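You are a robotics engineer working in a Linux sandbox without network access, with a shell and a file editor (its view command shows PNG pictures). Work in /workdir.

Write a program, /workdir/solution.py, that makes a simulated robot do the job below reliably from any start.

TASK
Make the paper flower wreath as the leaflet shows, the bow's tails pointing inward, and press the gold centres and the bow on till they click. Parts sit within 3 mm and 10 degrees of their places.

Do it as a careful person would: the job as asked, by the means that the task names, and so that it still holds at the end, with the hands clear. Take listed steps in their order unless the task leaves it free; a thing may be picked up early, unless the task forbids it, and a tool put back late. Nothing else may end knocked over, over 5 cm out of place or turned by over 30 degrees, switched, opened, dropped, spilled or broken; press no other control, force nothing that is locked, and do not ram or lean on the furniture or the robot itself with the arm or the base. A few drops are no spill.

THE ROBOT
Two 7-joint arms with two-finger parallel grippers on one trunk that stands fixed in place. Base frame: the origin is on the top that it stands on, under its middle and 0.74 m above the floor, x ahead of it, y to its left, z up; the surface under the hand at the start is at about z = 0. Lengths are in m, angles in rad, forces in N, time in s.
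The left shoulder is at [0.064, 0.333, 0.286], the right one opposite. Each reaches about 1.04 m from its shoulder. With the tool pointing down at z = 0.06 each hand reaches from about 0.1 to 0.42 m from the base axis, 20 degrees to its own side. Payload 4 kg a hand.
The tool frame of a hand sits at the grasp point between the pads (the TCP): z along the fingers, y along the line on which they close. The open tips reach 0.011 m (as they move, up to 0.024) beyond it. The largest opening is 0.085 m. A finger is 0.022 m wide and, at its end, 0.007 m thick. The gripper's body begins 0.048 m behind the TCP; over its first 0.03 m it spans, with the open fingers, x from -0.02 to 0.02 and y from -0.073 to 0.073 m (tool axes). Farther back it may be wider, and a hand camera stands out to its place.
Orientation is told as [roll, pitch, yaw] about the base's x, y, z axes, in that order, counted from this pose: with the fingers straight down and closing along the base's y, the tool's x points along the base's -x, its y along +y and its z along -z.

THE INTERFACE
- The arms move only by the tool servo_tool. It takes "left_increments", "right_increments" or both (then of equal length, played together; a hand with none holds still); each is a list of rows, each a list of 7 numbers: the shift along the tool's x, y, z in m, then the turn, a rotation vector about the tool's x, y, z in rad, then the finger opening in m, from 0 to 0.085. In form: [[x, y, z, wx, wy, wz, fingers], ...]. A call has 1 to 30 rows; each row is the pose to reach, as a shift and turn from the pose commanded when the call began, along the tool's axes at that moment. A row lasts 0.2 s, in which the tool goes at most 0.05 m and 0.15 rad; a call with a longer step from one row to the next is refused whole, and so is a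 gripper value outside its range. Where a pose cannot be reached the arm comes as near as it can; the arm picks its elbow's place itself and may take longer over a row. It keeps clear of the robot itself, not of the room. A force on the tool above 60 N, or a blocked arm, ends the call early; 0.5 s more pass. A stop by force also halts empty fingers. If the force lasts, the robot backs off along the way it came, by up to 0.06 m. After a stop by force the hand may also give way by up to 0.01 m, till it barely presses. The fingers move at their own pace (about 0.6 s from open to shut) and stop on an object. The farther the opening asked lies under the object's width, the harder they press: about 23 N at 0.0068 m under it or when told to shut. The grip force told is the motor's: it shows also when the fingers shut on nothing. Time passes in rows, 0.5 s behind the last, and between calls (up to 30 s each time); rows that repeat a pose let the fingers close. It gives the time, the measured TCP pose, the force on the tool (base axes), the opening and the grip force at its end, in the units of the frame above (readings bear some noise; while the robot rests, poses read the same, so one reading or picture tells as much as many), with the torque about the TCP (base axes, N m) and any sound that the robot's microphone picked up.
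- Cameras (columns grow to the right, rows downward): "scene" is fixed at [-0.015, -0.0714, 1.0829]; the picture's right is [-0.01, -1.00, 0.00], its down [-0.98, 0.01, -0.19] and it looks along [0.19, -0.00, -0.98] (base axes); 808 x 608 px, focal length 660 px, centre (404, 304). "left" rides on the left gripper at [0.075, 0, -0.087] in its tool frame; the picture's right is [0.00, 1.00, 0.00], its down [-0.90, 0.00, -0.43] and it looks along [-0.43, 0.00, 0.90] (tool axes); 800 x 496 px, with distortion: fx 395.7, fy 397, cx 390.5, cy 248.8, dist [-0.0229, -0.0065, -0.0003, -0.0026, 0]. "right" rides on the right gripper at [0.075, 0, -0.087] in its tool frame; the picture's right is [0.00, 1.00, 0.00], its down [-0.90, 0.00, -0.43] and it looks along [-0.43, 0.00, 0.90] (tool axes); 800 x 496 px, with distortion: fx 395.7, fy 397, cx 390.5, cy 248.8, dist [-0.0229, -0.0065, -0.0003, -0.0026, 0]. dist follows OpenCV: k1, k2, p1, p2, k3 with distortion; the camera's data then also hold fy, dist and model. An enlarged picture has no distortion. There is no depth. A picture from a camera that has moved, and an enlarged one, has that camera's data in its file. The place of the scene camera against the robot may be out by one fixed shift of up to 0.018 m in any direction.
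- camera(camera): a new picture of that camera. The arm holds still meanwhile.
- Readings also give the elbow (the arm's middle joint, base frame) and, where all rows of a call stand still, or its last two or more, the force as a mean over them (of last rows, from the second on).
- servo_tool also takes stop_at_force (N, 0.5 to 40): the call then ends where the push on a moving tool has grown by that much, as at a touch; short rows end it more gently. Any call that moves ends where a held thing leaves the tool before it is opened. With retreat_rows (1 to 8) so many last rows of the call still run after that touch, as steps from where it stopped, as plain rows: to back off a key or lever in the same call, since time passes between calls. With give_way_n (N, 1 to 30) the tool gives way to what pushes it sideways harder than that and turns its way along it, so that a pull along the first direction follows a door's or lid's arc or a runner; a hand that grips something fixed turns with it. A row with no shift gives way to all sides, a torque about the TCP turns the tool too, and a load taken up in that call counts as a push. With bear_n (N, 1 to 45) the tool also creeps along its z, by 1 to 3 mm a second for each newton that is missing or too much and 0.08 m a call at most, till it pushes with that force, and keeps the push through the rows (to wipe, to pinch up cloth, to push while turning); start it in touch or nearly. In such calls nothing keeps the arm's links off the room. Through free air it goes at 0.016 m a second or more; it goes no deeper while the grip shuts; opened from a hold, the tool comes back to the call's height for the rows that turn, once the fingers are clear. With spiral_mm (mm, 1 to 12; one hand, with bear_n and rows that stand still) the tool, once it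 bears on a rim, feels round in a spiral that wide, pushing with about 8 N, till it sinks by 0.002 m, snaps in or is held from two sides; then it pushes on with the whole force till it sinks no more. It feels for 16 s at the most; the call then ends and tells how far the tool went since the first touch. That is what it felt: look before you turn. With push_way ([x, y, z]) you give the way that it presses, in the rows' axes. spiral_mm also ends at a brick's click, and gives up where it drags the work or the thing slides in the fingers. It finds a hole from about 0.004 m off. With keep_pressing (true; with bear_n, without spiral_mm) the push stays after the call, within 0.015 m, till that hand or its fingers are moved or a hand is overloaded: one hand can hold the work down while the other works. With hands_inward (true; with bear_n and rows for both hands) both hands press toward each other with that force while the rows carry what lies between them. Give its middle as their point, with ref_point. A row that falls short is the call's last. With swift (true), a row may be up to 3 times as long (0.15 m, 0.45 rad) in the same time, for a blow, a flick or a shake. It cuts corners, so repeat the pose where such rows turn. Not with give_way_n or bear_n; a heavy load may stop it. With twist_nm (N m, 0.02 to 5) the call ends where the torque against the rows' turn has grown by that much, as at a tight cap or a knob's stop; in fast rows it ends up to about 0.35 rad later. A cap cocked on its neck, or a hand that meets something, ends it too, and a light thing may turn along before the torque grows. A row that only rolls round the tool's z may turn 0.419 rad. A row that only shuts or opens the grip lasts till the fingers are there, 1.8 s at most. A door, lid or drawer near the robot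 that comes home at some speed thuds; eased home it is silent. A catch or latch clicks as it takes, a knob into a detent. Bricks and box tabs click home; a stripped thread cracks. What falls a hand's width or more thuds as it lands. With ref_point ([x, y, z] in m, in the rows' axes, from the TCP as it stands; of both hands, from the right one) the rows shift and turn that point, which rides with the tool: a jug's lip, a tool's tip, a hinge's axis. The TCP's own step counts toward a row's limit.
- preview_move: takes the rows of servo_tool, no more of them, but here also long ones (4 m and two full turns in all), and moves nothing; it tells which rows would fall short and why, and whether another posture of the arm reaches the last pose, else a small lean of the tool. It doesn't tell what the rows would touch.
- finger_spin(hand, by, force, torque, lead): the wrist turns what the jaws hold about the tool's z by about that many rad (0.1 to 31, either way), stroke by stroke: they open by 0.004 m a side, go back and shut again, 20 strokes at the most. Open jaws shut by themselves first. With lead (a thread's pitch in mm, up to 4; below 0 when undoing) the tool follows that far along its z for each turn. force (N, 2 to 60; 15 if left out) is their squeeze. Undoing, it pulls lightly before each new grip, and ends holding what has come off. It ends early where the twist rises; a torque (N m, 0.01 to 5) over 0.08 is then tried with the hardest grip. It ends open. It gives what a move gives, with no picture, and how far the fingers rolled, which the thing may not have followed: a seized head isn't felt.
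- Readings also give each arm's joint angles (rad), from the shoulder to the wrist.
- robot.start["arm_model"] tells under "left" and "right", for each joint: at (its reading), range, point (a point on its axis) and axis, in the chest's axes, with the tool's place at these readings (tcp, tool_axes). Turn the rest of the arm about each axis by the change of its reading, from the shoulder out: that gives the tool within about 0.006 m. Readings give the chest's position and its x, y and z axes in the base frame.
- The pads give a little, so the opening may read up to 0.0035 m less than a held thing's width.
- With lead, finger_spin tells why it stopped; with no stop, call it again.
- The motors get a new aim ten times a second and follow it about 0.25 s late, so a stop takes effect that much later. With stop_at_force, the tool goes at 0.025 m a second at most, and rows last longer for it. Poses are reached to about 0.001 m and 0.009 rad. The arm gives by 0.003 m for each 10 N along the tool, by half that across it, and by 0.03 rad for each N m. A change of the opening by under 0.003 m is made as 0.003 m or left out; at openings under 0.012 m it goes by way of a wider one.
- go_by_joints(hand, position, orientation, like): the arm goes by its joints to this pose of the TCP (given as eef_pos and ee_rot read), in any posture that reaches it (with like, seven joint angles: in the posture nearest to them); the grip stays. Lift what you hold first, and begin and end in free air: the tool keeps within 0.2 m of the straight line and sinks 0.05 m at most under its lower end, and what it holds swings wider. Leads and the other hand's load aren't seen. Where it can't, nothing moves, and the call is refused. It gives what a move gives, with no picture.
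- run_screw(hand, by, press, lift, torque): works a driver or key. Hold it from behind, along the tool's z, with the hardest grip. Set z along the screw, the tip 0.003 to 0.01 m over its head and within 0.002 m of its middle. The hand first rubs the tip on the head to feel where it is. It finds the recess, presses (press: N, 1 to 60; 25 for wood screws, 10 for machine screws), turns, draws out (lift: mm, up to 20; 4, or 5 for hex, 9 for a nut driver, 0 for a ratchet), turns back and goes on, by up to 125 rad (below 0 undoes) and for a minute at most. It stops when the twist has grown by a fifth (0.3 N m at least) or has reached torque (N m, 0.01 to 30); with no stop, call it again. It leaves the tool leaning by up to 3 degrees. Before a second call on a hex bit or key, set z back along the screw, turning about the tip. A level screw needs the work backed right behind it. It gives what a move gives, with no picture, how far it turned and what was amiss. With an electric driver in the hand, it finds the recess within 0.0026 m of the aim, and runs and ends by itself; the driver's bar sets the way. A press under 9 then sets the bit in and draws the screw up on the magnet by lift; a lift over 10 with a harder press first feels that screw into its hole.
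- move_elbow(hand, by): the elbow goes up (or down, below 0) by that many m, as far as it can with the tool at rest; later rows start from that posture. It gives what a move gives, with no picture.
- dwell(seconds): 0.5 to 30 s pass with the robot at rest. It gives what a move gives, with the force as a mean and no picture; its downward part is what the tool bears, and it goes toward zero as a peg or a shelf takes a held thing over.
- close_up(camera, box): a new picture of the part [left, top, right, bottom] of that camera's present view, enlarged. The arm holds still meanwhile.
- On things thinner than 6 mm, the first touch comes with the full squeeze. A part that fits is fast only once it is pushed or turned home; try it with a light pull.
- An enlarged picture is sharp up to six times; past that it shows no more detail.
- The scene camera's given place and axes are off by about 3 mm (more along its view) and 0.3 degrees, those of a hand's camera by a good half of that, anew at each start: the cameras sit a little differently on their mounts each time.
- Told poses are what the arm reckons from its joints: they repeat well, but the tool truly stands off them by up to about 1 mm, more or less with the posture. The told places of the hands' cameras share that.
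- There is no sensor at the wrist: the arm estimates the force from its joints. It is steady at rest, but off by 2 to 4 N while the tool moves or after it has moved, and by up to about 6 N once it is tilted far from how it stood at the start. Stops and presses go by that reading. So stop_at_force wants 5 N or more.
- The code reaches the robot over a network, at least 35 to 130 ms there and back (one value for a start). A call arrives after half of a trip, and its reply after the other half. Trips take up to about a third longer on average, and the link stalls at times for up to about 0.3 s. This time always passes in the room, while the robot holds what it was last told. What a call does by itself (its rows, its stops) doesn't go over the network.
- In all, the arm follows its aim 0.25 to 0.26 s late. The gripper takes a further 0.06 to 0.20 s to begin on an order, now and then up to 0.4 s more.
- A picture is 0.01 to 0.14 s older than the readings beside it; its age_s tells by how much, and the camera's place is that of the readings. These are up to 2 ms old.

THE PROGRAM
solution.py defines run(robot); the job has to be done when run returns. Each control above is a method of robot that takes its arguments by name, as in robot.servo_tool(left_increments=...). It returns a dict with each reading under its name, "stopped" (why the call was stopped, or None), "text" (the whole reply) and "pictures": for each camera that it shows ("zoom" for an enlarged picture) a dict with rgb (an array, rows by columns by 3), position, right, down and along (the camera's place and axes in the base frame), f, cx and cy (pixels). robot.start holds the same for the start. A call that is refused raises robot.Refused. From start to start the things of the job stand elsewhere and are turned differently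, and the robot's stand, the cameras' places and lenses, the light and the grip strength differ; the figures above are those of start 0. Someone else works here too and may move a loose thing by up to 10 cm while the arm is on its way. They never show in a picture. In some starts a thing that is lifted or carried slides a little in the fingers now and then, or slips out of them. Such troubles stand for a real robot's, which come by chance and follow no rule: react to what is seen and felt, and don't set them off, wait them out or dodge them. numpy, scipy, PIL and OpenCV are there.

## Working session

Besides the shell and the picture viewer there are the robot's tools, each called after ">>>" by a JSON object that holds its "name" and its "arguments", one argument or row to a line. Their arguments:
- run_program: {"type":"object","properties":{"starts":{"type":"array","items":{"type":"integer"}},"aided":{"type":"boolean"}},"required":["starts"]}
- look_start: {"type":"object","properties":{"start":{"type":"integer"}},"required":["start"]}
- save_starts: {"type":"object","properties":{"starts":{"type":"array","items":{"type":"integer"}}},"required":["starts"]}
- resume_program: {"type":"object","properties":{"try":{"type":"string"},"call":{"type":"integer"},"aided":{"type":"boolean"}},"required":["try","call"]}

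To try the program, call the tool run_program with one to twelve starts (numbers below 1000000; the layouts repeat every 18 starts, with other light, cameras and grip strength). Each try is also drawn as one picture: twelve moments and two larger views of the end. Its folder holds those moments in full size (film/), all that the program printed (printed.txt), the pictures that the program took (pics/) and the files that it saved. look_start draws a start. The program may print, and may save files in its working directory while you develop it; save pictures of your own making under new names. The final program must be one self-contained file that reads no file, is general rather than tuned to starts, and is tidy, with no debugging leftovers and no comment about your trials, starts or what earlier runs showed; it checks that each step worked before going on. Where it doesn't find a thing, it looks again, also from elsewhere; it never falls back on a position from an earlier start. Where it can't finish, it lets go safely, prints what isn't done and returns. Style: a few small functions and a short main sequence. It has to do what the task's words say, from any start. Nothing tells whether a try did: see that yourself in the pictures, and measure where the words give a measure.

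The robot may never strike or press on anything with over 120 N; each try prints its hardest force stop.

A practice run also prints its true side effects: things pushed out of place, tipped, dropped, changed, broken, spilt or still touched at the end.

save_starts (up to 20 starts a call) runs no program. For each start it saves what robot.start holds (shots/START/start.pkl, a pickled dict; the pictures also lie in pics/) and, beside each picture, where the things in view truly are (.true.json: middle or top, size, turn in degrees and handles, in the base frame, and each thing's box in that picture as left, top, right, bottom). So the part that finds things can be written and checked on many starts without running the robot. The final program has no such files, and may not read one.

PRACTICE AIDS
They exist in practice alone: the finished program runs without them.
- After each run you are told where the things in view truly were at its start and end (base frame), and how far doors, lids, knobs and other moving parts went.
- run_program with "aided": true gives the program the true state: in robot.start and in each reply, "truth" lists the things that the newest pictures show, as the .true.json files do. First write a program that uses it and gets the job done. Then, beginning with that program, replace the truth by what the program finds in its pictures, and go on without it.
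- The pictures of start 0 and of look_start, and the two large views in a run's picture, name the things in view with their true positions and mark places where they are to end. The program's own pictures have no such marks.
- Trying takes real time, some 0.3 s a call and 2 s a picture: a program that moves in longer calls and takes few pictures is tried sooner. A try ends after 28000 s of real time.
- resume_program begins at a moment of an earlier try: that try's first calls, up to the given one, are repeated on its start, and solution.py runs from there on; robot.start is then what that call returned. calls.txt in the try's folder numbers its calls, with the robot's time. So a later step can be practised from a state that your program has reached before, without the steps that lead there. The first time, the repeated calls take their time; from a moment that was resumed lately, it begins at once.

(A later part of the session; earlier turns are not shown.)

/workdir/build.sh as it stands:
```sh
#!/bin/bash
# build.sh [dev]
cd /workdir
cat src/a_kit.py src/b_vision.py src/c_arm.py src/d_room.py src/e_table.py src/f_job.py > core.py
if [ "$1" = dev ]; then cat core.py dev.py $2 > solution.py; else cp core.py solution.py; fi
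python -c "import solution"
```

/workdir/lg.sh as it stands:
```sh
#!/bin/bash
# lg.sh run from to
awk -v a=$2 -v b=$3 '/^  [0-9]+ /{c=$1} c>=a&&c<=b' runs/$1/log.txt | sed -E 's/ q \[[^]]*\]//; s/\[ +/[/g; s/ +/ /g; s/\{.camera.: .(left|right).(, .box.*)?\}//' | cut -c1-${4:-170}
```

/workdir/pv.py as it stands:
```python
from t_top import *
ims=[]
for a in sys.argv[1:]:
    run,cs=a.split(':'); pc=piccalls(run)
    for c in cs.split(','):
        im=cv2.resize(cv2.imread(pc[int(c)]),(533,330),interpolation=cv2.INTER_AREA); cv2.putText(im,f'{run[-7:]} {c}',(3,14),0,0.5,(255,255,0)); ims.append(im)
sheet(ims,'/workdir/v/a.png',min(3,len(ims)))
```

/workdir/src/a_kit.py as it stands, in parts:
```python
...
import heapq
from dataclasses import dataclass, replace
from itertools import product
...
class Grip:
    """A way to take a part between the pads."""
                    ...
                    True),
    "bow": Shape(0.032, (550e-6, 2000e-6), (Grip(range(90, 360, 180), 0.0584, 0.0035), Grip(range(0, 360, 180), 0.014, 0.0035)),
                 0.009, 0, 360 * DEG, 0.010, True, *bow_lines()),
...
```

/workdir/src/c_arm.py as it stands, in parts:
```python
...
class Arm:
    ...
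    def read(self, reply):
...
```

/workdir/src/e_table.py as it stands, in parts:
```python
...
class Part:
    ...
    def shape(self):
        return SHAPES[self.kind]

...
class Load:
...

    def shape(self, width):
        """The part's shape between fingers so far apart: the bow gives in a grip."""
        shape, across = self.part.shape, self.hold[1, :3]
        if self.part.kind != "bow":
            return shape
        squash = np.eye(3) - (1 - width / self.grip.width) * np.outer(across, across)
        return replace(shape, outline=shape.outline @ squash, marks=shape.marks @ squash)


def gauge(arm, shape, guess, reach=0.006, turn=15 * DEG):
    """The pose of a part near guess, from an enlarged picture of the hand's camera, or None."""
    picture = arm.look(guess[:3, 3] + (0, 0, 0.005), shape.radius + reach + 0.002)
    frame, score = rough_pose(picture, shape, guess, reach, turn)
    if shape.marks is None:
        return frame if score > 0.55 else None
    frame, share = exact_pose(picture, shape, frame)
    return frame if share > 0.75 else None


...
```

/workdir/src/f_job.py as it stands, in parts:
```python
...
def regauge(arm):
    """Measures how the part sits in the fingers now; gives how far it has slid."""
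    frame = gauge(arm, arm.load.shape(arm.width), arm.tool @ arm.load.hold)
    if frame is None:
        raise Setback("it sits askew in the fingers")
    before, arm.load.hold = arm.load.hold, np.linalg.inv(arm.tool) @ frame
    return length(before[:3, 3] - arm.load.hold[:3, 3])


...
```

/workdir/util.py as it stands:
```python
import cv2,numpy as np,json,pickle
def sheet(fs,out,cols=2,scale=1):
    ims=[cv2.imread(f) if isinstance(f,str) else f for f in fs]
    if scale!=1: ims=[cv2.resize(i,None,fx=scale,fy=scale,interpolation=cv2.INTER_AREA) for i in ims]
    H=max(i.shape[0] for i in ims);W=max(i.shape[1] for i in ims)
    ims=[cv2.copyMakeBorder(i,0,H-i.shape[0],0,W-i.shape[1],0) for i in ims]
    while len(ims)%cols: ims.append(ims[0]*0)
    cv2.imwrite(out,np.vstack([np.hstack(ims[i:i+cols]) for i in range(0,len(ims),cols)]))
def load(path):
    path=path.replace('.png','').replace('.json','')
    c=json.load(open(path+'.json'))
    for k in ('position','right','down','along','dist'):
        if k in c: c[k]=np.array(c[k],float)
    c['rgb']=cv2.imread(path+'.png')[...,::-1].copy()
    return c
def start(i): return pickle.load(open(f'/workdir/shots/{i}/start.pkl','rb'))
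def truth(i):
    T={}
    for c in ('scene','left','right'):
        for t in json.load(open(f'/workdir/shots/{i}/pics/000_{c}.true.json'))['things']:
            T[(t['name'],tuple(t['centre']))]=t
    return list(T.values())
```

```bash
cd /workdir; ./lg.sh 011_start3 13 42 | grep -vE 'rough|close_up|camera' | sed -E 's/ t[0-9]+ / /'; ./lg.sh 011_start4 13 42 | grep -E 'slid|heard|exact'
```

```text
 13 se r [359.7 -328.5 419.7] [-0.1 -0.1 -180. ] w 23.6 g 0.0 F [-0.6, -0.3, 0.7] 
 14 go r [354.5 -56. 251.7] [1.3 -0.7 -113.8] w 23.6 g 0.0 F [-0.7, -0.8, 0.6] 
 15 go r [95.4 90.4 75.5] [0.1 0. -48.1] w 23.6 g 0.1 F [0.3, -0.5, 0.5] 
 way right cost 1.9 clear [271.39 88.59 5.225] width 0.014 direct True
 exact (93.4,90.0,-0.5) yaw -46.5 tilt 0.2 1.0
 18 se r [93.2 90. 47. ] [0. 0. -46.6] w 23.6 g 0.0 F [-1.3, -0.2, 0.9] 
 19 se r [93.1 90. 27. ] [0. 0. -46.6] w 23.6 g 0.2 F [-1.3, -0.2, 1.0] 
 20 se r [93.1 90. 27. ] [0. 0. -46.6] w 13.7 g 23.9 F [-1.3, -0.1, 1.0] 
 21 se r [93.4 90.2 75.6] [0. 0. -46.6] w 13.7 g 24.6 F [-0.3, -0.6, -1.0] 
 22 go r [361.9 15. 75.1] [0.3 0.2 -82. ] w 13.7 g 24.4 F [0.1, -0.7, 0.3] 
 way right cost 0.2 clear [44.699 79.061 143.997] 
 peg [355.268 59.236 17. ] [355.276 58.592 17. ]
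 exact (361.7,14.7,47.9) yaw -81.8 tilt 0.3 0.97
 slid 0.7 hold (0.3,-0.4,-27.2) yaw 0.1 tilt 0.2
 25 se r [355.3 58.3 74.6] [-0.2 0.1 -81.9] w 13.7 g 24.1 F [-1.0, -1.8, -0.1] 
 26 se r [355.8 58.8 49. ] [-0.2 0.1 -81.9] w 14.0 g 25.5 F [-1.0, 0.2, 0.4] 
 exact (355.8,58.5,21.5) yaw -81.8 tilt 0.4 0.94
 slid 0.5 hold (0.3,-0.0,-27.5) yaw 0.1 tilt 0.2
 28 se r [355.4 58.7 46.2] [0.3 0.1 -81.9] w 14.0 g 25.2 F [-1.1, -0.5, 0.2] 
 29 se r [355. 58.9 38.6] [0.3 0.1 -81.9] w 14.0 g 25.2 F [0.5, -1.3, 0.0] 
 exact (355.6,58.8,11.6) yaw -81.8 tilt 0.6 0.97
 slid 0.7 hold (0.3,0.4,-27.0) yaw 0.1 tilt 0.2
 31 se r [355.1 58.9 38.7] [0.3 0.1 -81.9] w 22.0 g 0.1 F [0.6, -1.4, 0.1] 
 32 se r [354.9 58.8 74.7] [0.3 0.1 -81.9] w 22.0 g 0.0 F [-1.3, -0.3, -0.3] 
 33 se r [354.9 58.8 74.5] [0.3 0.1 -81.9] w 0.0 g 26.2 F [-1.5, -0.4, -0.4] 
 34 se r [355.2 59.1 74.8] [-0.2 0.1 -81.9] w 0.0 g 27.3 F [-0.8, -0.8, -0.9] 
 35 se r [355.2 58.6 50.8] [-0.2 0.1 -81.9] w 0.0 g 26.8 F [0.1, -2.1, 0.5] 
 36 se r [355.2 58.9 49.1] [-0.2 0.1 -81.9] w 0.0 g 26.8 F [-0.9, -0.3, 0.2] 
 37 se r [355.2 58.8 47. ] [-0.2 0.1 -81.9] w 0.0 g 26.5 F [-0.6, -0.7, -0.2] 
 38 se r [355.5 59.2 46.5] [-0.1 0.1 -81.9] w 0.0 g 24.2 F [-1.0, -1.5, 4.3] 
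 39 se r [355.7 58.8 46.2] [-0.1 0.2 -81.9] w 0.0 g 23.4 F [-1.7, -1.1, 6.0] 
 40 se r [355.7 59. 45.5] [-0.2 0.1 -81.9] w 0.0 g 24.3 F [-2.2, -2.4, 9.0] {'heard': 'snap'}
 41 se r [355.7 58.9 45.6] [-0.2 0.1 -81.9] w 0.0 g 26.7 F [-0.7, -0.4, 0.9] 
 42 se r [355.1 58.4 75. ] [-0.2 0.1 -81.9] w 0.0 g 26.3 F [-1.3, -1.0, -0.4] 
 exact (137.3,-221.3,0.1) yaw -133.0 tilt 0.3 1.0
 exact (333.8,-59.6,47.2) yaw -89.5 tilt 0.1 0.97
 slid 0.4 hold (0.5,-0.1,-27.8) yaw 0.2 tilt 0.4
 exact (333.9,-14.0,21.3) yaw -89.5 tilt 0.4 0.97
 slid 0.7 hold (0.4,0.2,-28.4) yaw 0.2 tilt 0.5
 exact (333.4,-14.0,11.7) yaw -89.6 tilt 0.3 0.97
 slid 0.6 hold (0.3,-0.0,-27.9) yaw 0.2 tilt 0.5
 39 t80 se l [334.1 -14. 45.4] [-0.2 -0.1 -89.8] w 0.0 g 15.2 F [-1.1, -0.8, 5.0] {'heard': 'snap'}
```

```bash
cd /workdir && python - <<'EOF'
p='src/a_kit.py'; s=open(p).read()
s=s.replace("from dataclasses import dataclass, replace","from dataclasses import dataclass")
s=s.replace("(Grip(range(90, 360, 180), 0.0584, 0.0035), Grip(range(0, 360, 180), 0.014, 0.0035))","(Grip(range(0, 360, 180), 0.014, 0.004), Grip(range(90, 360, 180), 0.0584, 0.0035, False))")
open(p,'w').write(s)
p='src/e_table.py'; s=open(p).read()
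a=s.index("\n    def shape(self, width)"); b=s.index("\n\ndef gauge")
s=s[:a]+s[b:]
open(p,'w').write(s)
p='src/f_job.py'; s=open(p).read()
s=s.replace("gauge(arm, arm.load.shape(arm.width), arm.tool","gauge(arm, arm.load.part.shape, arm.tool")
open(p,'w').write(s)
EOF
sed -n 18,30p src/e_table.py; ./build.sh dev && time python t_plan.py $(seq 0 17)
```

```text
@dataclass(eq=False)
class Load:
    part: Part
    grip: Grip
    hold: np.ndarray        # the part's pose in the tool frame
    least_width: float      # fingers that stand closer have lost it


def gauge(arm, shape, guess, reach=0.006, turn=15 * DEG):
    """The pose of a part near guess, from an enlarged picture of the hand's camera, or None."""
    picture = arm.look(guess[:3, 3] + (0, 0, 0.005), shape.radius + reach + 0.002)
    frame, score = rough_pose(picture, shape, guess, reach, turn)
    if shape.marks is None:
0 cpu 10 swings 44 t 423 [[0.1, 0.0], [-0.9, 0.0]] | l | l | r | r* t6 r | r | r | r | r | l* t24 $7 l | l | l | l | l* t12 l R5 
1 cpu 9 swings 48 t 427 [[0.1, 0.0], [-0.5, 0.0]] | l | r | r | l* t12 l R12 | r | r* t6 r | l | l | l | l | l R11 | l L4 | r 
2 cpu 9 swings 46 t 419 [[-0.0, 0.0], [0.0, 0.0]] | l | l R12 (R11) | r | r | r* t18 $8 r* t12 r R2 (R2) | l | l | l (R14) | r | r | r L13 | r R7 
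3 cpu 7 swings 59 t 425 [[-0.0, 0.0], [0.0, 0.0]] | r | l | r | l R3 | r | l R8 | l | l | l | l | r | l | r R3 
4 cpu 6 swings 46 t 402 [[-0.0, 0.0], [0.0, 0.0]] | l | r | l | l | l | r | r | r | r | r | r | r | l R10 
5 cpu 9 swings 45 t 416 [[-0.0, 0.0], [0.0, 0.0]] | r | l | l | l | l | r | l | l | l | l | r | r | l* t12 j-0.6 $7 l R10 
6 cpu 9 swings 50 t 456 [[-0.0, 0.0], [0.4, 0.0]] | l | l R8 | l* L5 r | r | l | r | l | l | r | r | l | l* r | r 
7 cpu 9 swings 49 t 429 [[-0.0, 0.0], [-0.4, 0.0]] | l | l | l* t24 $7 r | r | r | r | r | l* t18 r | r | r | r | l | r 
8 cpu 7 swings 50 t 402 [[-0.0, 0.0], [-0.3, 0.0]] | r | l R9 | l | l | l | r | l | l j-0.6 R5 | l | l | l | r* t18 r | l 
9 cpu 9 swings 52 t 440 [[-0.0, 0.0], [-0.3, 0.0]] | r | l | l | l | l | r* t24 l | l L10 | l* t12 l R4 | r | r L7 | r | r | l 
10 cpu 11 swings 66 t 508 [[-0.0, 0.0], [0.6, 0.0]] | l | r* t6 l | l | l | r L15 | l | r* l | l | r* l | r* t12 R3 l | l | r 
11 cpu 8 swings 50 t 421 [[-0.0, 0.0], [-0.1, 0.0]] | r | l* t18 R4 $8 l j-0.6 | l | r | l | l | l | l* t6 R4 l | l | l | l | l | r 
12 cpu 8 swings 54 t 443 [[-0.0, 0.0], [0.0, 0.0]] | r* t12 r | r* t6 R13 r | l | l | l | l | r R14 | l | l | r | r | l | l 
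13 cpu 9 swings 53 t 443 [[-0.0, 0.0], [0.0, 0.0]] | r | l | r | r* t6 r | r | l R13 | l | r* t24 R10 $8 r | r L10 | r | r | r | l 
14 cpu 9 swings 53 t 435 [[0.1, 0.0], [-0.1, 0.0]] | l | r | l | l* t18 l j-0.6 | l | l | r | r | r | r | r | l* t12 l R11 | r 
15 cpu 7 swings 37 t 382 [[-0.0, 0.0], [0.0, 0.0]] | l | l | l | l | r | r* t6 r | l | r | r | r | r | r | r 
16 cpu 7 swings 37 t 364 [[-0.0, 0.0], [-0.2, 0.0]] | r | r | r | r L4 | r | r | r | l | l* t6 l | l | l | l L14 | l 
17 cpu 7 swings 53 t 429 [[-0.0, 0.0], [-0.5, 0.0]] | r* t6 R7 r | l | r | r | r | l | l | l | r | r | r | r | l 
real	2m32.814s
user	2m31.963s
sys	0m1.055s
```

>>> {"name": "run_program", "arguments": {
  "starts": [5,7,8,9,11,12,13,14,15,16,17,6],
  "aided": true
}}

```text
start 5: the program ran to its end; ended at 502 s after 314 calls; force stops 0; side effects: none; picture: runs/012_start5/film.png
truly, at the start (base frame, m): wreath ring middle [0.347, -0.059, 0.012], turned -82.0 degrees; leaf rosette middle [0.163, 0.089, 0.005], turned 130.0 degrees; large white flower middle [0.041, -0.104, 0.004], turned -69.0 degrees; small white flower middle [0.562, 0.231, 0.003], turned -27.0 degrees; leaf rosette middle [0.24, -0.221, 0.005], turned 0.0 degrees; large red flower middle [0.266, 0.144, 0.004], turned -148.0 degrees; small red flower middle [0.177, -0.042, 0.003], turned -159.0 degrees; leaf rosette middle [0.416, 0.17, 0.005], turned -15.0 degrees; large blue flower middle [0.382, -0.237, 0.004], turned -175.0 degrees; small blue flower middle [0.381, 0.256, 0.003], turned 22.0 degrees; gold flower centre middle [0.188, 0.212, 0.006], turned -85.0 degrees; gold flower centre middle [0.254, 0.28, 0.006], turned -103.0 degrees; gold flower centre middle [0.365, 0.076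, 0.006], turned 176.0 degrees; purple paper bow middle [0.08, -0.236, 0.006], turned -87.0 degrees; wreath leaflet middle [0.597, -0.048, 0.133], turned -91.0 degrees
truly, at the end (base frame, m): wreath ring middle [0.347, -0.058, 0.012], turned -82.0 degrees; leaf rosette middle [0.313, 0.005, 0.014], turned 98.0 degrees; large white flower middle [0.313, 0.005, 0.016], turned -51.0 degrees; small white flower middle [0.314, 0.004, 0.018], turned -82.0 degrees; leaf rosette middle [0.276, -0.068, 0.014], turned 38.0 degrees; large red flower middle [0.276, -0.068, 0.016], turned -171.0 degrees; small red flower middle [0.277, -0.068, 0.018], turned -142.0 degrees; leaf rosette middle [0.332, -0.128, 0.014], turned -82.0 degrees; large blue flower middle [0.333, -0.128, 0.016], turned -171.0 degrees; small blue flower middle [0.332, -0.128, 0.018], turned -22.0 degrees; gold flower centre middle [0.276, -0.068, 0.025], turned -146.0 degrees; gold flower centre middle [0.332, -0.128, 0.025], turned -145.0 degrees; gold flower centre middle [0.313, 0.004, 0.025], turned 155.0 degrees; purple paper bow middle [0.408, -0.049, 0.015], turned -82.0 degrees
[314] The wreath is done.

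start 7: the program ran to its end; ended at 288 s after 205 calls; force stops 0; side effects: none; picture: runs/012_start7/film.png
truly, at the start (base frame, m): wreath ring middle [0.31, -0.129, 0.012], turned -91.0 degrees; leaf rosette middle [0.124, -0.078, 0.005], turned 71.0 degrees; large white flower middle [0.444, -0.312, 0.004], turned 138.0 degrees; small white flower middle [0.334, 0.088, 0.003], turned 164.0 degrees; leaf rosette middle [0.138, -0.204, 0.005], turned 109.0 degrees; large red flower middle [0.296, 0.019, 0.004], turned -82.0 degrees; small red flower middle [0.225, -0.423, 0.003], turned -144.0 degrees; leaf rosette middle [0.105, 0.015, 0.005], turned 86.0 degrees; large blue flower middle [0.363, -0.306, 0.004], turned 58.0 degrees; small blue flower middle [0.235, 0.053, 0.003], turned 172.0 degrees; gold flower centre middle [0.376, 0.247, 0.006], turned -48.0 degrees; gold flower centre middle [0.104, 0.149, 0.006], turned -89.0 degrees; gold flower centre middle [0.495, -0.405, 0.006], turned 35.0 degrees; purple paper bow middle [0.404, -0.431, 0.006], turned -40.0 degrees; wreath leaflet middle [0.602, -0.141, 0.133], turned -91.0 degrees; blue snowflake t-shirt middle [0.376, -0.796, 0.024], its own corners (two of the hem, then the upper outer ends) [[0.353, -0.781, 0.002], [0.298, -0.754, 0.003], [0.314, -0.738, 0.004], [0.444, -0.819, 0.001]], the middle of its top edge [0.342, -0.681, 0.002], 26% lying open
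truly, at the end (base frame, m): wreath ring middle [0.31, -0.129, 0.012], turned -91.0 degrees; leaf rosette middle [0.286, -0.062, 0.014], turned 90.0 degrees; large white flower middle [0.286, -0.062, 0.016], turned -180.0 degrees; small white flower middle [0.292, -0.006, 0.003], turned 32.0 degrees; leaf rosette middle [0.239, -0.128, 0.014], turned 89.0 degrees; large red flower middle [0.239, -0.128, 0.016], turned -60.0 degrees; small red flower middle [0.225, -0.423, 0.003], turned -144.0 degrees; leaf rosette middle [0.285, -0.196, 0.014], turned 89.0 degrees; large blue flower middle [0.285, -0.195, 0.016], turned 0.0 degrees; small blue flower middle [0.235, 0.053, 0.003], turned 172.0 degrees; gold flower centre middle [0.376, 0.247, 0.006], turned -48.0 degrees; gold flower centre middle [0.104, 0.149, 0.006], turned -89.0 degrees; wreath leaflet middle [0.602, -0.141, 0.133], turned -91.0 degrees
[60] Trouble with the green leaf: it is not where it was seen.
[150] Trouble with the white small: the part left the fingers.
[157] Trouble with the white small: it is not where it was seen.
[163] Trouble with the white small: it is not where it was seen.
[169] Trouble with the white small: it is not where it was seen.
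[175] Trouble with the white small: it is not where it was seen.
[181] Trouble with the white small: it is not where it was seen.
[187] Trouble with the white small: it is not where it was seen.
[193] Trouble with the white small: it is not where it was seen.
[199] Trouble with the white small: it is not where it was seen.
[205] Trouble with the white small: it is not where it was seen.
[205] Stopping: the white small could not be put on.
[205] Not done: [('small', 'white', 'white'), ('small', 'red', 'red'), ('small', 'blue', 'blue'), ('centre', 'gold', 'white'), ('centre', 'gold', 'red'), ('centre', 'gold', 'blue'), ('bow', 'purple', 'bow')]

start 8: the program ran to its end; ended at 471 s after 320 calls; force stops 0; side effects: none; picture: runs/012_start8/film.png
truly, at the start (base frame, m): wreath ring middle [0.33, -0.156, 0.012], turned -91.0 degrees; leaf rosette middle [0.484, 0.209, 0.005], turned -78.0 degrees; large white flower middle [0.214, -0.332, 0.004], turned -68.0 degrees; small white flower middle [0.367, 0.227, 0.003], turned -90.0 degrees; leaf rosette middle [0.123, -0.047, 0.005], turned 15.0 degrees; large red flower middle [0.437, 0.116, 0.004], turned 62.0 degrees; small red flower middle [0.141, -0.234, 0.003], turned 134.0 degrees; leaf rosette middle [0.297, 0.009, 0.005], turned -157.0 degrees; large blue flower middle [0.367, -0.445, 0.004], turned 63.0 degrees; small blue flower middle [0.317, 0.143, 0.003], turned -15.0 degrees; gold flower centre middle [0.379, 0.024, 0.006], turned 74.0 degrees; gold flower centre middle [0.148, 0.048, 0.006], turned -21.0 degrees; gold flower centre middle [0.209, -0.451, 0.006], turned -31.0 degrees; purple paper bow middle [0.075, -0.17, 0.006], turned -8.0 degrees; wreath leaflet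 middle [0.604, -0.141, 0.133], turned -90.0 degrees; blue snowflake t-shirt middle [0.376, -0.796, 0.024], its own corners (two of the hem, then the upper outer ends) [[0.353, -0.781, 0.002], [0.298, -0.754, 0.003], [0.314, -0.738, 0.004], [0.444, -0.819, 0.001]], the middle of its top edge [0.342, -0.681, 0.002], 26% lying open
truly, at the end (base frame, m): wreath ring middle [0.33, -0.156, 0.012], turned -91.0 degrees; leaf rosette middle [0.304, -0.223, 0.014], turned -151.0 degrees; large white flower middle [0.307, -0.089, 0.016], turned -1.0 degrees; small white flower middle [0.307, -0.089, 0.018], turned -151.0 degrees; leaf rosette middle [0.259, -0.154, 0.014], turned 29.0 degrees; large red flower middle [0.259, -0.155, 0.016], turned -1.0 degrees; small red flower middle [0.259, -0.155, 0.018], turned 149.0 degrees; leaf rosette middle [0.307, -0.089, 0.014], turned -151.0 degrees; large blue flower middle [0.305, -0.223, 0.016], turned 120.0 degrees; small blue flower middle [0.305, -0.222, 0.018], turned -91.0 degrees; gold flower centre middle [0.307, -0.089, 0.025], turned 62.0 degrees; gold flower centre middle [0.259, -0.155, 0.025], turned 8.0 degrees; gold flower centre middle [0.304, -0.222, 0.025], turned 80.0 degrees; purple paper bow middle [0.392, -0.157, 0.015], turned -91.0 degrees
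[320] The wreath is done.

start 9: the program ran to its end; ended at 512 s after 332 calls; force stops 0; side effects: none; picture: runs/012_start9/film.png
truly, at the start (base frame, m): wreath ring middle [0.27, -0.07, 0.012], turned -90.0 degrees; leaf rosette middle [0.159, 0.1, 0.005], turned 25.0 degrees; large white flower middle [0.321, -0.21, 0.004], turned 39.0 degrees; small white flower middle [0.415, -0.035, 0.003], turned -77.0 degrees; leaf rosette middle [0.109, -0.189, 0.005], turned 109.0 degrees; large red flower middle [0.298, 0.066, 0.004], turned 8.0 degrees; small red flower middle [0.138, -0.275, 0.003], turned 46.0 degrees; leaf rosette middle [0.32, 0.262, 0.005], turned -5.0 degrees; large blue flower middle [0.184, -0.382, 0.004], turned -92.0 degrees; small blue flower middle [0.006, 0.168, 0.003], turned 131.0 degrees; gold flower centre middle [0.44, 0.204, 0.006], turned 101.0 degrees; gold flower centre middle [0.435, -0.141, 0.006], turned -161.0 degrees; gold flower centre middle [0.347, -0.408, 0.006], turned 100.0 degrees; purple paper bow middle [0.314, -0.307, 0.006], turned 129.0 degrees; wreath leaflet middle [0.559, -0.04, 0.133], turned -91.0 degrees; blue snowflake t-shirt middle [0.326, -0.746, 0.024], its own corners (two of the hem, then the upper outer ends) [[0.302, -0.731, 0.002], [0.248, -0.704, 0.003], [0.264, -0.688, 0.004], [0.394, -0.769, 0.001]], the middle of its top edge [0.292, -0.631, 0.002], 26% lying open
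truly, at the end (base frame, m): wreath ring middle [0.27, -0.071, 0.012], turned -90.0 degrees; leaf rosette middle [0.245, -0.005, 0.014], turned 30.0 degrees; large white flower middle [0.245, -0.005, 0.016], turned 1.0 degrees; small white flower middle [0.246, -0.004, 0.018], turned -90.0 degrees; leaf rosette middle [0.199, -0.071, 0.014], turned 90.0 degrees; large red flower middle [0.199, -0.071, 0.016], turned 1.0 degrees; small red flower middle [0.199, -0.071, 0.018], turned 90.0 degrees; leaf rosette middle [0.246, -0.137, 0.014], turned -90.0 degrees; large blue flower middle [0.246, -0.138, 0.016], turned 61.0 degrees; small blue flower middle [0.246, -0.138, 0.018], turned 30.0 degrees; gold flower centre middle [0.246, -0.138, 0.025], turned 152.0 degrees; gold flower centre middle [0.245, -0.004, 0.025], turned -151.0 degrees; gold flower centre middle [0.199, -0.071, 0.025], turned -170.0 degrees; purple paper bow middle [0.332, -0.07, 0.015], turned -90.0 degrees
[332] The wreath is done.

start 11: the program ran to its end; ended at 497 s after 345 calls; force stops 0; side effects: none; picture: runs/012_start11/film.png
truly, at the start (base frame, m): wreath ring middle [0.334, -0.113, 0.012], turned -82.0 degrees; leaf rosette middle [0.395, 0.132, 0.005], turned 24.0 degrees; large white flower middle [0.404, -0.464, 0.004], turned 71.0 degrees; small white flower middle [0.312, 0.198, 0.003], turned 93.0 degrees; leaf rosette middle [0.137, -0.439, 0.005], turned 74.0 degrees; large red flower middle [0.145, -0.028, 0.004], turned 42.0 degrees; small red flower middle [0.155, -0.315, 0.003], turned -173.0 degrees; leaf rosette middle [0.546, 0.2, 0.005], turned -123.0 degrees; large blue flower middle [0.166, -0.182, 0.004], turned 150.0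 degrees; small blue flower middle [0.31, 0.055, 0.003], turned 58.0 degrees; gold flower centre middle [0.401, 0.023, 0.006], turned 72.0 degrees; gold flower centre middle [0.121, -0.117, 0.006], turned -164.0 degrees; gold flower centre middle [0.255, -0.28, 0.006], turned 148.0 degrees; purple paper bow middle [0.338, -0.378, 0.006], turned 168.0 degrees; wreath leaflet middle [0.571, -0.18, 0.133], turned -91.0 degrees
truly, at the end (base frame, m): wreath ring middle [0.334, -0.114, 0.012], turned -82.0 degrees; leaf rosette middle [0.3, -0.051, 0.014], turned 38.0 degrees; large white flower middle [0.3, -0.051, 0.016], turned -170.0 degrees; small white flower middle [0.3, -0.051, 0.018], turned 39.0 degrees; leaf rosette middle [0.263, -0.124, 0.014], turned 98.0 degrees; large red flower middle [0.263, -0.123, 0.016], turned 68.0 degrees; small red flower middle [0.263, -0.123, 0.018], turned -142.0 degrees; leaf rosette middle [0.319, -0.183, 0.014], turned -142.0 degrees; large blue flower middle [0.319, -0.183, 0.016], turned -171.0 degrees; small blue flower middle [0.319, -0.183, 0.018], turned 38.0 degrees; gold flower centre middle [0.3, -0.051, 0.025], turned 30.0 degrees; gold flower centre middle [0.263, -0.124, 0.025], turned -146.0 degrees; gold flower centre middle [0.319, -0.183, 0.025], turned 166.0 degrees; purple paper bow middle [0.395, -0.105, 0.015], turned -82.0 degrees; wreath leaflet middle [0.571, -0.18, 0.133], turned -91.0 degrees
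[295] Trouble with the gold centre: it is not where it was seen.
[345] The wreath is done.

start 12: the program ran to its end; ended at 539 s after 345 calls; force stops 0; side effects: none; picture: runs/012_start12/film.png
truly, at the start (base frame, m): wreath ring middle [0.277, 0.092, 0.012], turned -88.0 degrees; leaf rosette middle [0.065, 0.211, 0.005], turned -68.0 degrees; large white flower middle [0.358, -0.149, 0.004], turned 146.0 degrees; small white flower middle [0.264, 0.299, 0.003], turned -146.0 degrees; leaf rosette middle [0.078, -0.095, 0.005], turned -167.0 degrees; large red flower middle [0.408, 0.334, 0.004], turned -2.0 degrees; small red flower middle [0.142, -0.17, 0.003], turned 42.0 degrees; leaf rosette middle [0.16, 0.269, 0.005], turned 75.0 degrees; large blue flower middle [0.324, -0.059, 0.004], turned 154.0 degrees; small blue flower middle [0.298, 0.46, 0.003], turned 18.0 degrees; gold flower centre middle [0.139, 0.177, 0.006], turned -114.0 degrees; gold flower centre middle [0.325, 0.256, 0.006], turned 18.0 degrees; gold flower centre middle [0.251, -0.096, 0.006], turned 76.0 degrees; purple paper bow middle [0.243, -0.05, 0.006], turned -1.0 degrees; wreath leaflet middle [0.556, 0.082, 0.133], turned -89.0 degrees
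truly, at the end (base frame, m): wreath ring middle [0.276, 0.092, 0.012], turned -88.0 degrees; leaf rosette middle [0.205, 0.089, 0.014], turned -87.0 degrees; large white flower middle [0.249, 0.157, 0.016], turned -117.0 degrees; small white flower middle [0.249, 0.158, 0.018], turned -148.0 degrees; leaf rosette middle [0.255, 0.025, 0.014], turned -147.0 degrees; large red flower middle [0.205, 0.089, 0.016], turned -58.0 degrees; small red flower middle [0.205, 0.089, 0.018], turned 92.0 degrees; leaf rosette middle [0.249, 0.158, 0.014], turned 32.0 degrees; large blue flower middle [0.254, 0.024, 0.016], turned 123.0 degrees; small blue flower middle [0.255, 0.024, 0.018], turned -148.0 degrees; gold flower centre middle [0.249, 0.157, 0.025], turned -122.0 degrees; gold flower centre middle [0.255, 0.024, 0.025], turned -50.0 degrees; gold flower centre middle [0.205, 0.089, 0.025], turned 88.0 degrees; purple paper bow middle [0.338, 0.095, 0.015], turned -88.0 degrees
[345] The wreath is done.

start 13: the program ran to its end; ended at 520 s after 331 calls; force stops 0; side effects: none; picture: runs/012_start13/film.png
truly, at the start (base frame, m): wreath ring middle [0.27, -0.02, 0.012], turned -90.0 degrees; leaf rosette middle [0.24, 0.151, 0.005], turned -156.0 degrees; large white flower middle [0.301, -0.36, 0.004], turned -35.0 degrees; small white flower middle [0.425, 0.264, 0.003], turned -6.0 degrees; leaf rosette middle [0.246, -0.224, 0.005], turned -76.0 degrees; large red flower middle [0.341, -0.199, 0.004], turned 13.0 degrees; small red flower middle [0.096, 0.002, 0.003], turned -24.0 degrees; leaf rosette middle [0.037, 0.174, 0.005], turned -95.0 degrees; large blue flower middle [0.192, -0.304, 0.004], turned 5.0 degrees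; small blue flower middle [0.407, 0.075, 0.003], turned -46.0 degrees; gold flower centre middle [0.329, 0.161, 0.006], turned 105.0 degrees; gold flower centre middle [0.306, 0.202, 0.006], turned 166.0 degrees; gold flower centre middle [0.46, -0.276, 0.006], turned 21.0 degrees; purple paper bow middle [0.141, -0.176, 0.006], turned -40.0 degrees; wreath leaflet middle [0.551, -0.02, 0.133], turned -90.0 degrees
truly, at the end (base frame, m): wreath ring middle [0.27, -0.021, 0.012], turned -90.0 degrees; leaf rosette middle [0.245, 0.046, 0.014], turned -150.0 degrees; large white flower middle [0.245, 0.046, 0.016], turned 61.0 degrees; small white flower middle [0.245, 0.046, 0.018], turned -30.0 degrees; leaf rosette middle [0.199, -0.021, 0.014], turned -90.0 degrees; large red flower middle [0.199, -0.021, 0.016], turned 61.0 degrees; small red flower middle [0.199, -0.021, 0.018], turned -89.0 degrees; leaf rosette middle [0.247, -0.087, 0.014], turned -149.0 degrees; large blue flower middle [0.246, -0.088, 0.016], turned 61.0 degrees; small blue flower middle [0.247, -0.088, 0.018], turned -29.0 degrees; gold flower centre middle [0.245, 0.046, 0.025], turned 95.0 degrees; gold flower centre middle [0.199, -0.021, 0.025], turned 136.0 degrees; gold flower centre middle [0.246, -0.088, 0.025], turned 30.0 degrees; purple paper bow middle [0.332, -0.02, 0.015], turned -90.0 degrees
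[331] The wreath is done.

start 14: the program ran to its end; ended at 510 s after 344 calls; force stops 0; side effects: none; picture: runs/012_start14/film.png
truly, at the start (base frame, m): wreath ring middle [0.353, -0.126, 0.012], turned -92.0 degrees; leaf rosette middle [0.145, 0.195, 0.005], turned 40.0 degrees; large white flower middle [0.176, -0.428, 0.004], turned -166.0 degrees; small white flower middle [0.169, 0.025, 0.003], turned 94.0 degrees; leaf rosette middle [0.251, -0.293, 0.005], turned 75.0 degrees; large red flower middle [0.449, 0.053, 0.004], turned -88.0 degrees; small red flower middle [0.432, -0.297, 0.003], turned -166.0 degrees; leaf rosette middle [0.414, 0.224, 0.005], turned -49.0 degrees; large blue flower middle [0.172, -0.172, 0.004], turned -121.0 degrees; small blue flower middle [0.305, 0.078, 0.003], turned 12.0 degrees; gold flower centre middle [0.159, -0.084, 0.006], turned 56.0 degrees; gold flower centre middle [0.22, 0.023, 0.006], turned -180.0 degrees; gold flower centre middle [0.114, -0.231, 0.006], turned -12.0 degrees; purple paper bow middle [0.351, -0.349, 0.006], turned 32.0 degrees; wreath leaflet middle [0.604, -0.102, 0.133], turned -92.0 degrees
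truly, at the end (base frame, m): wreath ring middle [0.352, -0.125, 0.012], turned -92.0 degrees; leaf rosette middle [0.281, -0.124, 0.014], turned -32.0 degrees; large white flower middle [0.33, -0.058, 0.016], turned -121.0 degrees; small white flower middle [0.33, -0.058, 0.018], turned 88.0 degrees; leaf rosette middle [0.33, -0.058, 0.014], turned 88.0 degrees; large red flower middle [0.281, -0.123, 0.016], turned -121.0 degrees; small red flower middle [0.281, -0.123, 0.018], turned -93.0 degrees; leaf rosette middle [0.326, -0.191, 0.014], turned -92.0 degrees; large blue flower middle [0.325, -0.191, 0.016], turned -122.0 degrees; small blue flower middle [0.326, -0.191, 0.018], turned -32.0 degrees; gold flower centre middle [0.281, -0.123, 0.025], turned 23.0 degrees; gold flower centre middle [0.33, -0.058, 0.025], turned 148.0 degrees; gold flower centre middle [0.326, -0.191, 0.025], turned -3.0 degrees; purple paper bow middle [0.414, -0.127, 0.015], turned -92.0 degrees
[254] Trouble with the gold centre: it is not where it was seen.
[344] The wreath is done.

start 15: the program ran to its end; ended at 490 s after 319 calls; force stops 0; side effects: none; picture: runs/012_start15/film.png
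truly, at the start (base frame, m): wreath ring middle [0.369, 0.094, 0.012], turned 99.0 degrees; leaf rosette middle [0.342, 0.475, 0.005], turned -148.0 degrees; large white flower middle [0.417, -0.063, 0.004], turned -53.0 degrees; small white flower middle [0.331, 0.297, 0.003], turned -125.0 degrees; leaf rosette middle [0.152, -0.077, 0.005], turned -177.0 degrees; large red flower middle [0.194, 0.291, 0.004], turned 31.0 degrees; small red flower middle [0.434, -0.152, 0.003], turned -171.0 degrees; leaf rosette middle [0.397, 0.384, 0.005], turned -118.0 degrees; large blue flower middle [0.292, -0.299, 0.004], turned 56.0 degrees; small blue flower middle [0.08, 0.139, 0.003], turned -27.0 degrees; gold flower centre middle [0.216, -0.033, 0.006], turned -161.0 degrees; gold flower centre middle [0.197, 0.174, 0.006], turned 3.0 degrees; gold flower centre middle [0.338, -0.173, 0.006], turned 66.0 degrees; purple paper bow middle [0.364, -0.223, 0.006], turned 9.0 degrees; wreath leaflet middle [0.601, 0.08, 0.133], turned -90.0 degrees
truly, at the end (base frame, m): wreath ring middle [0.37, 0.094, 0.012], turned 99.0 degrees; leaf rosette middle [0.383, 0.164, 0.014], turned 158.0 degrees; large white flower middle [0.404, 0.032, 0.016], turned -50.0 degrees; small white flower middle [0.404, 0.032, 0.018], turned 159.0 degrees; leaf rosette middle [0.404, 0.032, 0.014], turned 159.0 degrees; large red flower middle [0.44, 0.105, 0.016], turned -51.0 degrees; small red flower middle [0.44, 0.106, 0.018], turned 159.0 degrees; leaf rosette middle [0.44, 0.105, 0.014], turned -141.0 degrees; large blue flower middle [0.384, 0.164, 0.016], turned 130.0 degrees; small blue flower middle [0.383, 0.164, 0.018], turned -81.0 degrees; gold flower centre middle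 [0.404, 0.032, 0.025], turned -163.0 degrees; gold flower centre middle [0.383, 0.164, 0.025], turned -18.0 degrees; gold flower centre middle [0.44, 0.105, 0.025], turned 85.0 degrees; purple paper bow middle [0.308, 0.085, 0.015], turned 99.0 degrees
[319] The wreath is done.

start 16: the program ran to its end; ended at 255 s after 186 calls; force stops 0; side effects: none; picture: runs/012_start16/film.png
truly, at the start (base frame, m): wreath ring middle [0.32, -0.07, 0.012], turned -90.0 degrees; leaf rosette middle [0.44, 0.095, 0.005], turned -95.0 degrees; large white flower middle [0.461, -0.132, 0.004], turned 78.0 degrees; small white flower middle [0.309, 0.197, 0.003], turned -129.0 degrees; leaf rosette middle [0.521, -0.367, 0.005], turned -121.0 degrees; large red flower middle [0.226, 0.13, 0.004], turned -72.0 degrees; small red flower middle [0.218, -0.286, 0.003], turned 106.0 degrees; leaf rosette middle [0.117, 0.186, 0.005], turned -174.0 degrees; large blue flower middle [0.332, -0.379, 0.004], turned -84.0 degrees; small blue flower middle [0.302, 0.305, 0.003], turned 90.0 degrees; gold flower centre middle [0.191, 0.012, 0.006], turned -126.0 degrees; gold flower centre middle [0.46, -0.033, 0.006], turned 22.0 degrees; gold flower centre middle [0.182, -0.154, 0.006], turned 38.0 degrees; purple paper bow middle [0.382, -0.208, 0.006], turned 177.0 degrees; wreath leaflet middle [0.601, -0.07, 0.133], turned -90.0 degrees
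truly, at the end (base frame, m): wreath ring middle [0.321, -0.071, 0.012], turned -90.0 degrees; leaf rosette middle [0.445, 0.163, 0.005], turned -95.0 degrees; small white flower middle [0.309, 0.197, 0.003], turned -129.0 degrees; leaf rosette middle [0.521, -0.367, 0.005], turned -121.0 degrees; large red flower middle [0.226, 0.13, 0.004], turned -72.0 degrees; small red flower middle [0.218, -0.286, 0.003], turned 106.0 degrees; leaf rosette middle [0.298, -0.004, 0.014], turned 149.0 degrees; large blue flower middle [0.332, -0.379, 0.004], turned -84.0 degrees; gold flower centre middle [0.191, 0.012, 0.006], turned -126.0 degrees; gold flower centre middle [0.46, -0.033, 0.006], turned 22.0 degrees; gold flower centre middle [0.182, -0.154, 0.006], turned 38.0 degrees; purple paper bow middle [0.382, -0.208, 0.006], turned 177.0 degrees; wreath leaflet middle [0.601, -0.07, 0.133], turned -90.0 degrees
[20] Trouble with the green leaf: the fingers did not close on it.
[24] Trouble with the green leaf: it is not where it was seen.
[46] Trouble with the green leaf: it sits badly on its peg.
[66] Trouble with the green leaf: it sits badly on its peg.
[86] Trouble with the green leaf: it sits badly on its peg.
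[106] Trouble with the green leaf: it sits badly on its peg.
[126] Trouble with the green leaf: it sits badly on its peg.
[146] Trouble with the green leaf: it sits badly on its peg.
[166] Trouble with the green leaf: it sits badly on its peg.
[186] Trouble with the green leaf: it sits badly on its peg.
[186] Stopping: the green leaf could not be put on.
[186] Not done: [('leaf', 'green', 'white'), ('leaf', 'green', 'red'), ('leaf', 'green', 'blue'), ('large', 'white', 'white'), ('large', 'red', 'red'), ('large', 'blue', 'blue'), ('small', 'white', 'white'), ('small'

start 17: the program ran to its end; ended at 471 s after 312 calls; force stops 0; side effects: none; picture: runs/012_start17/film.png
truly, at the start (base frame, m): wreath ring middle [0.293, -0.078, 0.012], turned -94.0 degrees; leaf rosette middle [0.112, 0.044, 0.005], turned -19.0 degrees; large white flower middle [0.441, -0.369, 0.004], turned 118.0 degrees; small white flower middle [0.335, 0.174, 0.003], turned -122.0 degrees; leaf rosette middle [0.194, -0.265, 0.005], turned -51.0 degrees; large red flower middle [0.341, 0.083, 0.004], turned -72.0 degrees; small red flower middle [0.369, -0.283, 0.003], turned -70.0 degrees; leaf rosette middle [0.053, 0.137, 0.005], turned 130.0 degrees; large blue flower middle [0.234, -0.358, 0.004], turned 104.0 degrees; small blue flower middle [0.204, 0.251, 0.003], turned -60.0 degrees; gold flower centre middle [0.284, 0.12, 0.006], turned 147.0 degrees; gold flower centre middle [0.196, 0.146, 0.006], turned 169.0 degrees; gold flower centre middle [0.333, -0.216, 0.006], turned -2.0 degrees; purple paper bow middle [0.096, -0.119, 0.006], turned -74.0 degrees; wreath leaflet middle [0.556, -0.072, 0.133], turned -91.0 degrees
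truly, at the end (base frame, m): wreath ring middle [0.293, -0.078, 0.012], turned -94.0 degrees; leaf rosette middle [0.273, -0.011, 0.014], turned -35.0 degrees; large white flower middle [0.273, -0.01, 0.016], turned 176.0 degrees; small white flower middle [0.273, -0.01, 0.018], turned -154.0 degrees; leaf rosette middle [0.222, -0.073, 0.014], turned -35.0 degrees; large red flower middle [0.222, -0.073, 0.016], turned -64.0 degrees; small red flower middle [0.221, -0.073, 0.018], turned -35.0 degrees; leaf rosette middle [0.263, -0.143, 0.014], turned 25.0 degrees; large blue flower middle [0.263, -0.143, 0.016], turned 176.0 degrees; small blue flower middle [0.263, -0.143, 0.018], turned -154.0 degrees; gold flower centre middle [0.273, -0.01, 0.025], turned 131.0 degrees; gold flower centre middle [0.263, -0.143, 0.025], turned 115.0 degrees; gold flower centre middle [0.222, -0.073, 0.025], turned 63.0 degrees; purple paper bow middle [0.355, -0.083, 0.015], turned -94.0 degrees
[262] Trouble with the gold centre: it is not where it was seen.
[312] The wreath is done.

start 6: the program ran to its end; ended at 608 s after 376 calls; force stops 0; side effects: none; picture: runs/012_start6/film.png
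truly, at the start (base frame, m): wreath ring middle [0.251, 0.19, 0.012], turned 126.0 degrees; leaf rosette middle [0.712, 0.212, 0.005], turned 173.0 degrees; large white flower middle [-0.001, 0.179, 0.004], turned 163.0 degrees; small white flower middle [0.632, 0.405, 0.003], turned -169.0 degrees; leaf rosette middle [0.227, -0.163, 0.005], turned -44.0 degrees; large red flower middle [0.575, 0.231, 0.004], turned 143.0 degrees; small red flower middle [0.335, 0.017, 0.003], turned 107.0 degrees; leaf rosette middle [0.511, 0.31, 0.005], turned -91.0 degrees; large blue flower middle [0.137, 0.041, 0.004], turned 135.0 degrees; small blue flower middle [0.385, 0.104, 0.003], turned 125.0 degrees; gold flower centre middle [0.371, 0.493, 0.006], turned -7.0 degrees; gold flower centre middle [0.464, 0.176, 0.006], turned 153.0 degrees; gold flower centre middle [0.458, 0.242, 0.006], turned 55.0 degrees; purple paper bow middle [0.254, -0.068, 0.006], turned 57.0 degrees; wreath leaflet middle [0.541, -0.02, 0.133], turned -134.0 degrees
truly, at the end (base frame, m): wreath ring middle [0.252, 0.19, 0.012], turned 126.0 degrees; leaf rosette middle [0.232, 0.258, 0.014], turned 66.0 degrees; large white flower middle [0.311, 0.151, 0.016], turned 97.0 degrees; small white flower middle [0.31, 0.151, 0.018], turned 126.0 degrees; leaf rosette middle [0.309, 0.232, 0.014], turned -54.0 degrees; large red flower middle [0.309, 0.232, 0.016], turned 97.0 degrees; small red flower middle [0.309, 0.233, 0.018], turned 67.0 degrees; leaf rosette middle [0.31, 0.151, 0.014], turned -114.0 degrees; large blue flower middle [0.231, 0.259, 0.016], turned 157.0 degrees; small blue flower middle [0.232, 0.258, 0.018], turned 127.0 degrees; gold flower centre middle [0.232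, 0.259, 0.025], turned -40.0 degrees; gold flower centre middle [0.311, 0.151, 0.025], turned 139.0 degrees; gold flower centre middle [0.309, 0.232, 0.025], turned 2.0 degrees; purple paper bow middle [0.201, 0.154, 0.015], turned 127.0 degrees; wreath leaflet middle [0.541, -0.02, 0.133], turned -134.0 degrees
[289] Trouble with the gold centre: it is not where it was seen.
[376] The wreath is done.
```

```bash
cd /workdir; ./lg.sh 012_start7 146 157 | sed -E 's/ t[0-9]+ / /' | cut -c1-130; ./lg.sh 012_start16 28 46 | grep -vE 'close_up|camera' | sed -E 's/ t[0-9]+ / /' | cut -c1-130; python pv.py 012_start7:156,157 012_start16:46
```

```text
 146 se r [333.3 88.7 45. ] [0. 0.2 104.7] w 41.1 g 0.2 F [1.3, 1.1, 0.3] 
 147 se r [333.5 88.9 25. ] [0. 0.2 104.7] w 41.1 g 0.0 F [3.3, 1.3, 1.0] 
 148 se r [333.5 89. 25. ] [0. 0.2 104.7] w 31.3 g 10.6 F [3.2, 1.2, 1.2] 
 149 se r [333.3 89. 75.1] [-0.1 0.2 104.7] w 31.3 g 10.0 F [0.9, 1.1, -1.9] 
 150 go r [291.1 -6. 75.2] [-0.2 -0.1 90.8] w 28.1 g 0.0 F [2.0, -0.3, 0.5] {'stopped': 'stopped (right hand): the held thing left
!! Trouble with the white small: the part left the fingers.
 151 camera {'camera': 'scene'}
 152 go r [292.8 -8. 240.2] [-0.2 -0.1 89.9] w 28.1 g 0.1 F [2.0, 1.3, -1.4] 
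 way right cost 0.2 clear [257.49 194.245 199.228] 
 153 camera 
 rough (291.0,-7.0,0.0) yaw 0.0 tilt 0.0 -> (291.0,-6.0,0.0) yaw -27.0 tilt 0.0 0.55
 154 se r [292.7 -7.9 239.8] [-0.1 -0.1 89.9] w 41.1 g 0.1 F [2.0, 1.2, -1.3] 
 155 go r [291.1 -5.9 74.5] [0. 0. 92.8] w 41.1 g 0.0 F [2.5, 1.3, 0.0] 
 way right cost 0.2 clear [150.927 206.617 142.978] width 0.0316 direct True
 156 camera 
 rough (291.0,-6.0,0.0) yaw -27.0 tilt 0.0 -> (291.1,-7.1,0.0) yaw -27.0 tilt 0.0 0.43
 157 close_up 
 rough (291.1,-7.1,0.0) yaw -27.0 tilt 0.0 -> (291.1,-7.3,0.0) yaw -27.0 tilt 0.0 0.43
 exact (290.7,-9.9,4.5) yaw -23.7 tilt 9.9 0.35
!! Trouble with the white small: it is not where it was seen.
 28 go r [120.4 185.5 74.9] [0. 0.2 -174.1] w 61.2 g 0.1 F [-0.3, -0.4, 0.5] 
 way right cost 0.9 clear [297.774 155.901 32.238] width 0.0507 direct True
 rough (120.6,185.3,0.0) yaw 6.0 tilt 0.0 -> (117.7,187.0,0.0) yaw 6.0 tilt 0.0 0.74
 rough (117.7,187.0,0.0) yaw 6.0 tilt 0.0 -> (118.0,187.0,-0.0) yaw 6.0 tilt 0.0 0.82
 exact (116.0,186.8,-3.4) yaw 6.2 tilt 0.0 1.0
 31 se r [115.6 186.6 44.3] [0. 0.1 -173.7] w 61.2 g 0.1 F [-1.8, -1.3, -0.1] 
 32 se r [116. 186.7 24.2] [0. 0.1 -173.7] w 61.2 g 0.1 F [0.1, 0.3, -0.5] 
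 33 se r [116. 186.7 24.3] [0. 0.1 -173.7] w 50.9 g 12.0 F [0.1, 0.3, -0.4] 
 34 se r [115.8 186.3 74.9] [0. 0.1 -173.7] w 50.9 g 11.6 F [0.2, -0.1, -0.2] 
 35 go r [257.5 20.4 75.5] [0.3 0.2 150. ] w 50.9 g 11.6 F [-1.0, 0.0, -0.6] 
 way right cost 0.1 clear [151.955 138.856 128.952] 
 peg [296.726 -1.785 24.5 ] [296.083 -2.906 24.5 ]
 rough (257.6,20.4,50.6) yaw -30.1 tilt 0.3 -> (260.1,18.4,50.6) yaw -30.1 tilt 0.3 0.73
 exact (257.9,19.5,47.4) yaw -29.7 tilt 1.1 1.0
 slid 3.3 hold (-0.7,0.4,-28.1) yaw -179.7 tilt 0.7
 38 se r [295.6 -2.5 74.8] [-0.4 -0.1 149.5] w 50.9 g 11.5 F [-0.3, -0.6, -0.4] 
 39 se r [295.6 -2.6 57.7] [-0.8 0.1 149.5] w 50.9 g 12.1 F [-0.9, -0.2, 1.2] 
 rough (296.2,-3.0,29.6) yaw -30.2 tilt 0.3 -> (295.5,-3.1,29.6) yaw -30.2 tilt 0.3 0.74
 exact (295.7,-3.2,30.2) yaw -30.2 tilt 0.1 1.0
 slid 0.8 hold (-0.4,0.8,-27.5) yaw -179.7 tilt 0.8
 41 se r [295.8 -2.4 53.1] [-0.8 0.1 149.5] w 50.9 g 11.5 F [0.0, -0.8, 0.9] 
 42 se r [296. -2. 37.6] [-0.8 0.1 149.5] w 50.9 g 11.2 F [-1.0, -0.4, 1.3] 
 rough (296.1,-2.6,10.1) yaw -30.2 tilt 0.1 -> (296.4,-2.7,10.1) yaw -30.2 tilt 0.1 0.74
 exact (296.1,-2.4,10.0) yaw -30.2 tilt 0.1 1.0
 slid 0.2 hold (-0.2,0.7,-27.6) yaw -179.7 tilt 0.8
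 44 se r [296. -2. 37.6] [-0.8 0.1 149.5] w 58.9 g 0.0 F [-0.8, -0.4, 1.3] 
 45 se r [295.6 -2.7 75.2] [-0.8 0.1 149.5] w 58.9 g 0.0 F [-1.2, 0.1, 0.1] 
 rough (296.1,-2.9,9.0) yaw -30.0 tilt 0.0 -> (297.8,-3.3,9.0) yaw -30.0 tilt 0.0 0.78
 exact (295.9,-2.3,5.5) yaw -30.5 tilt 0.0 1.0
!! Trouble with the green leaf: it sits badly on its peg.
```

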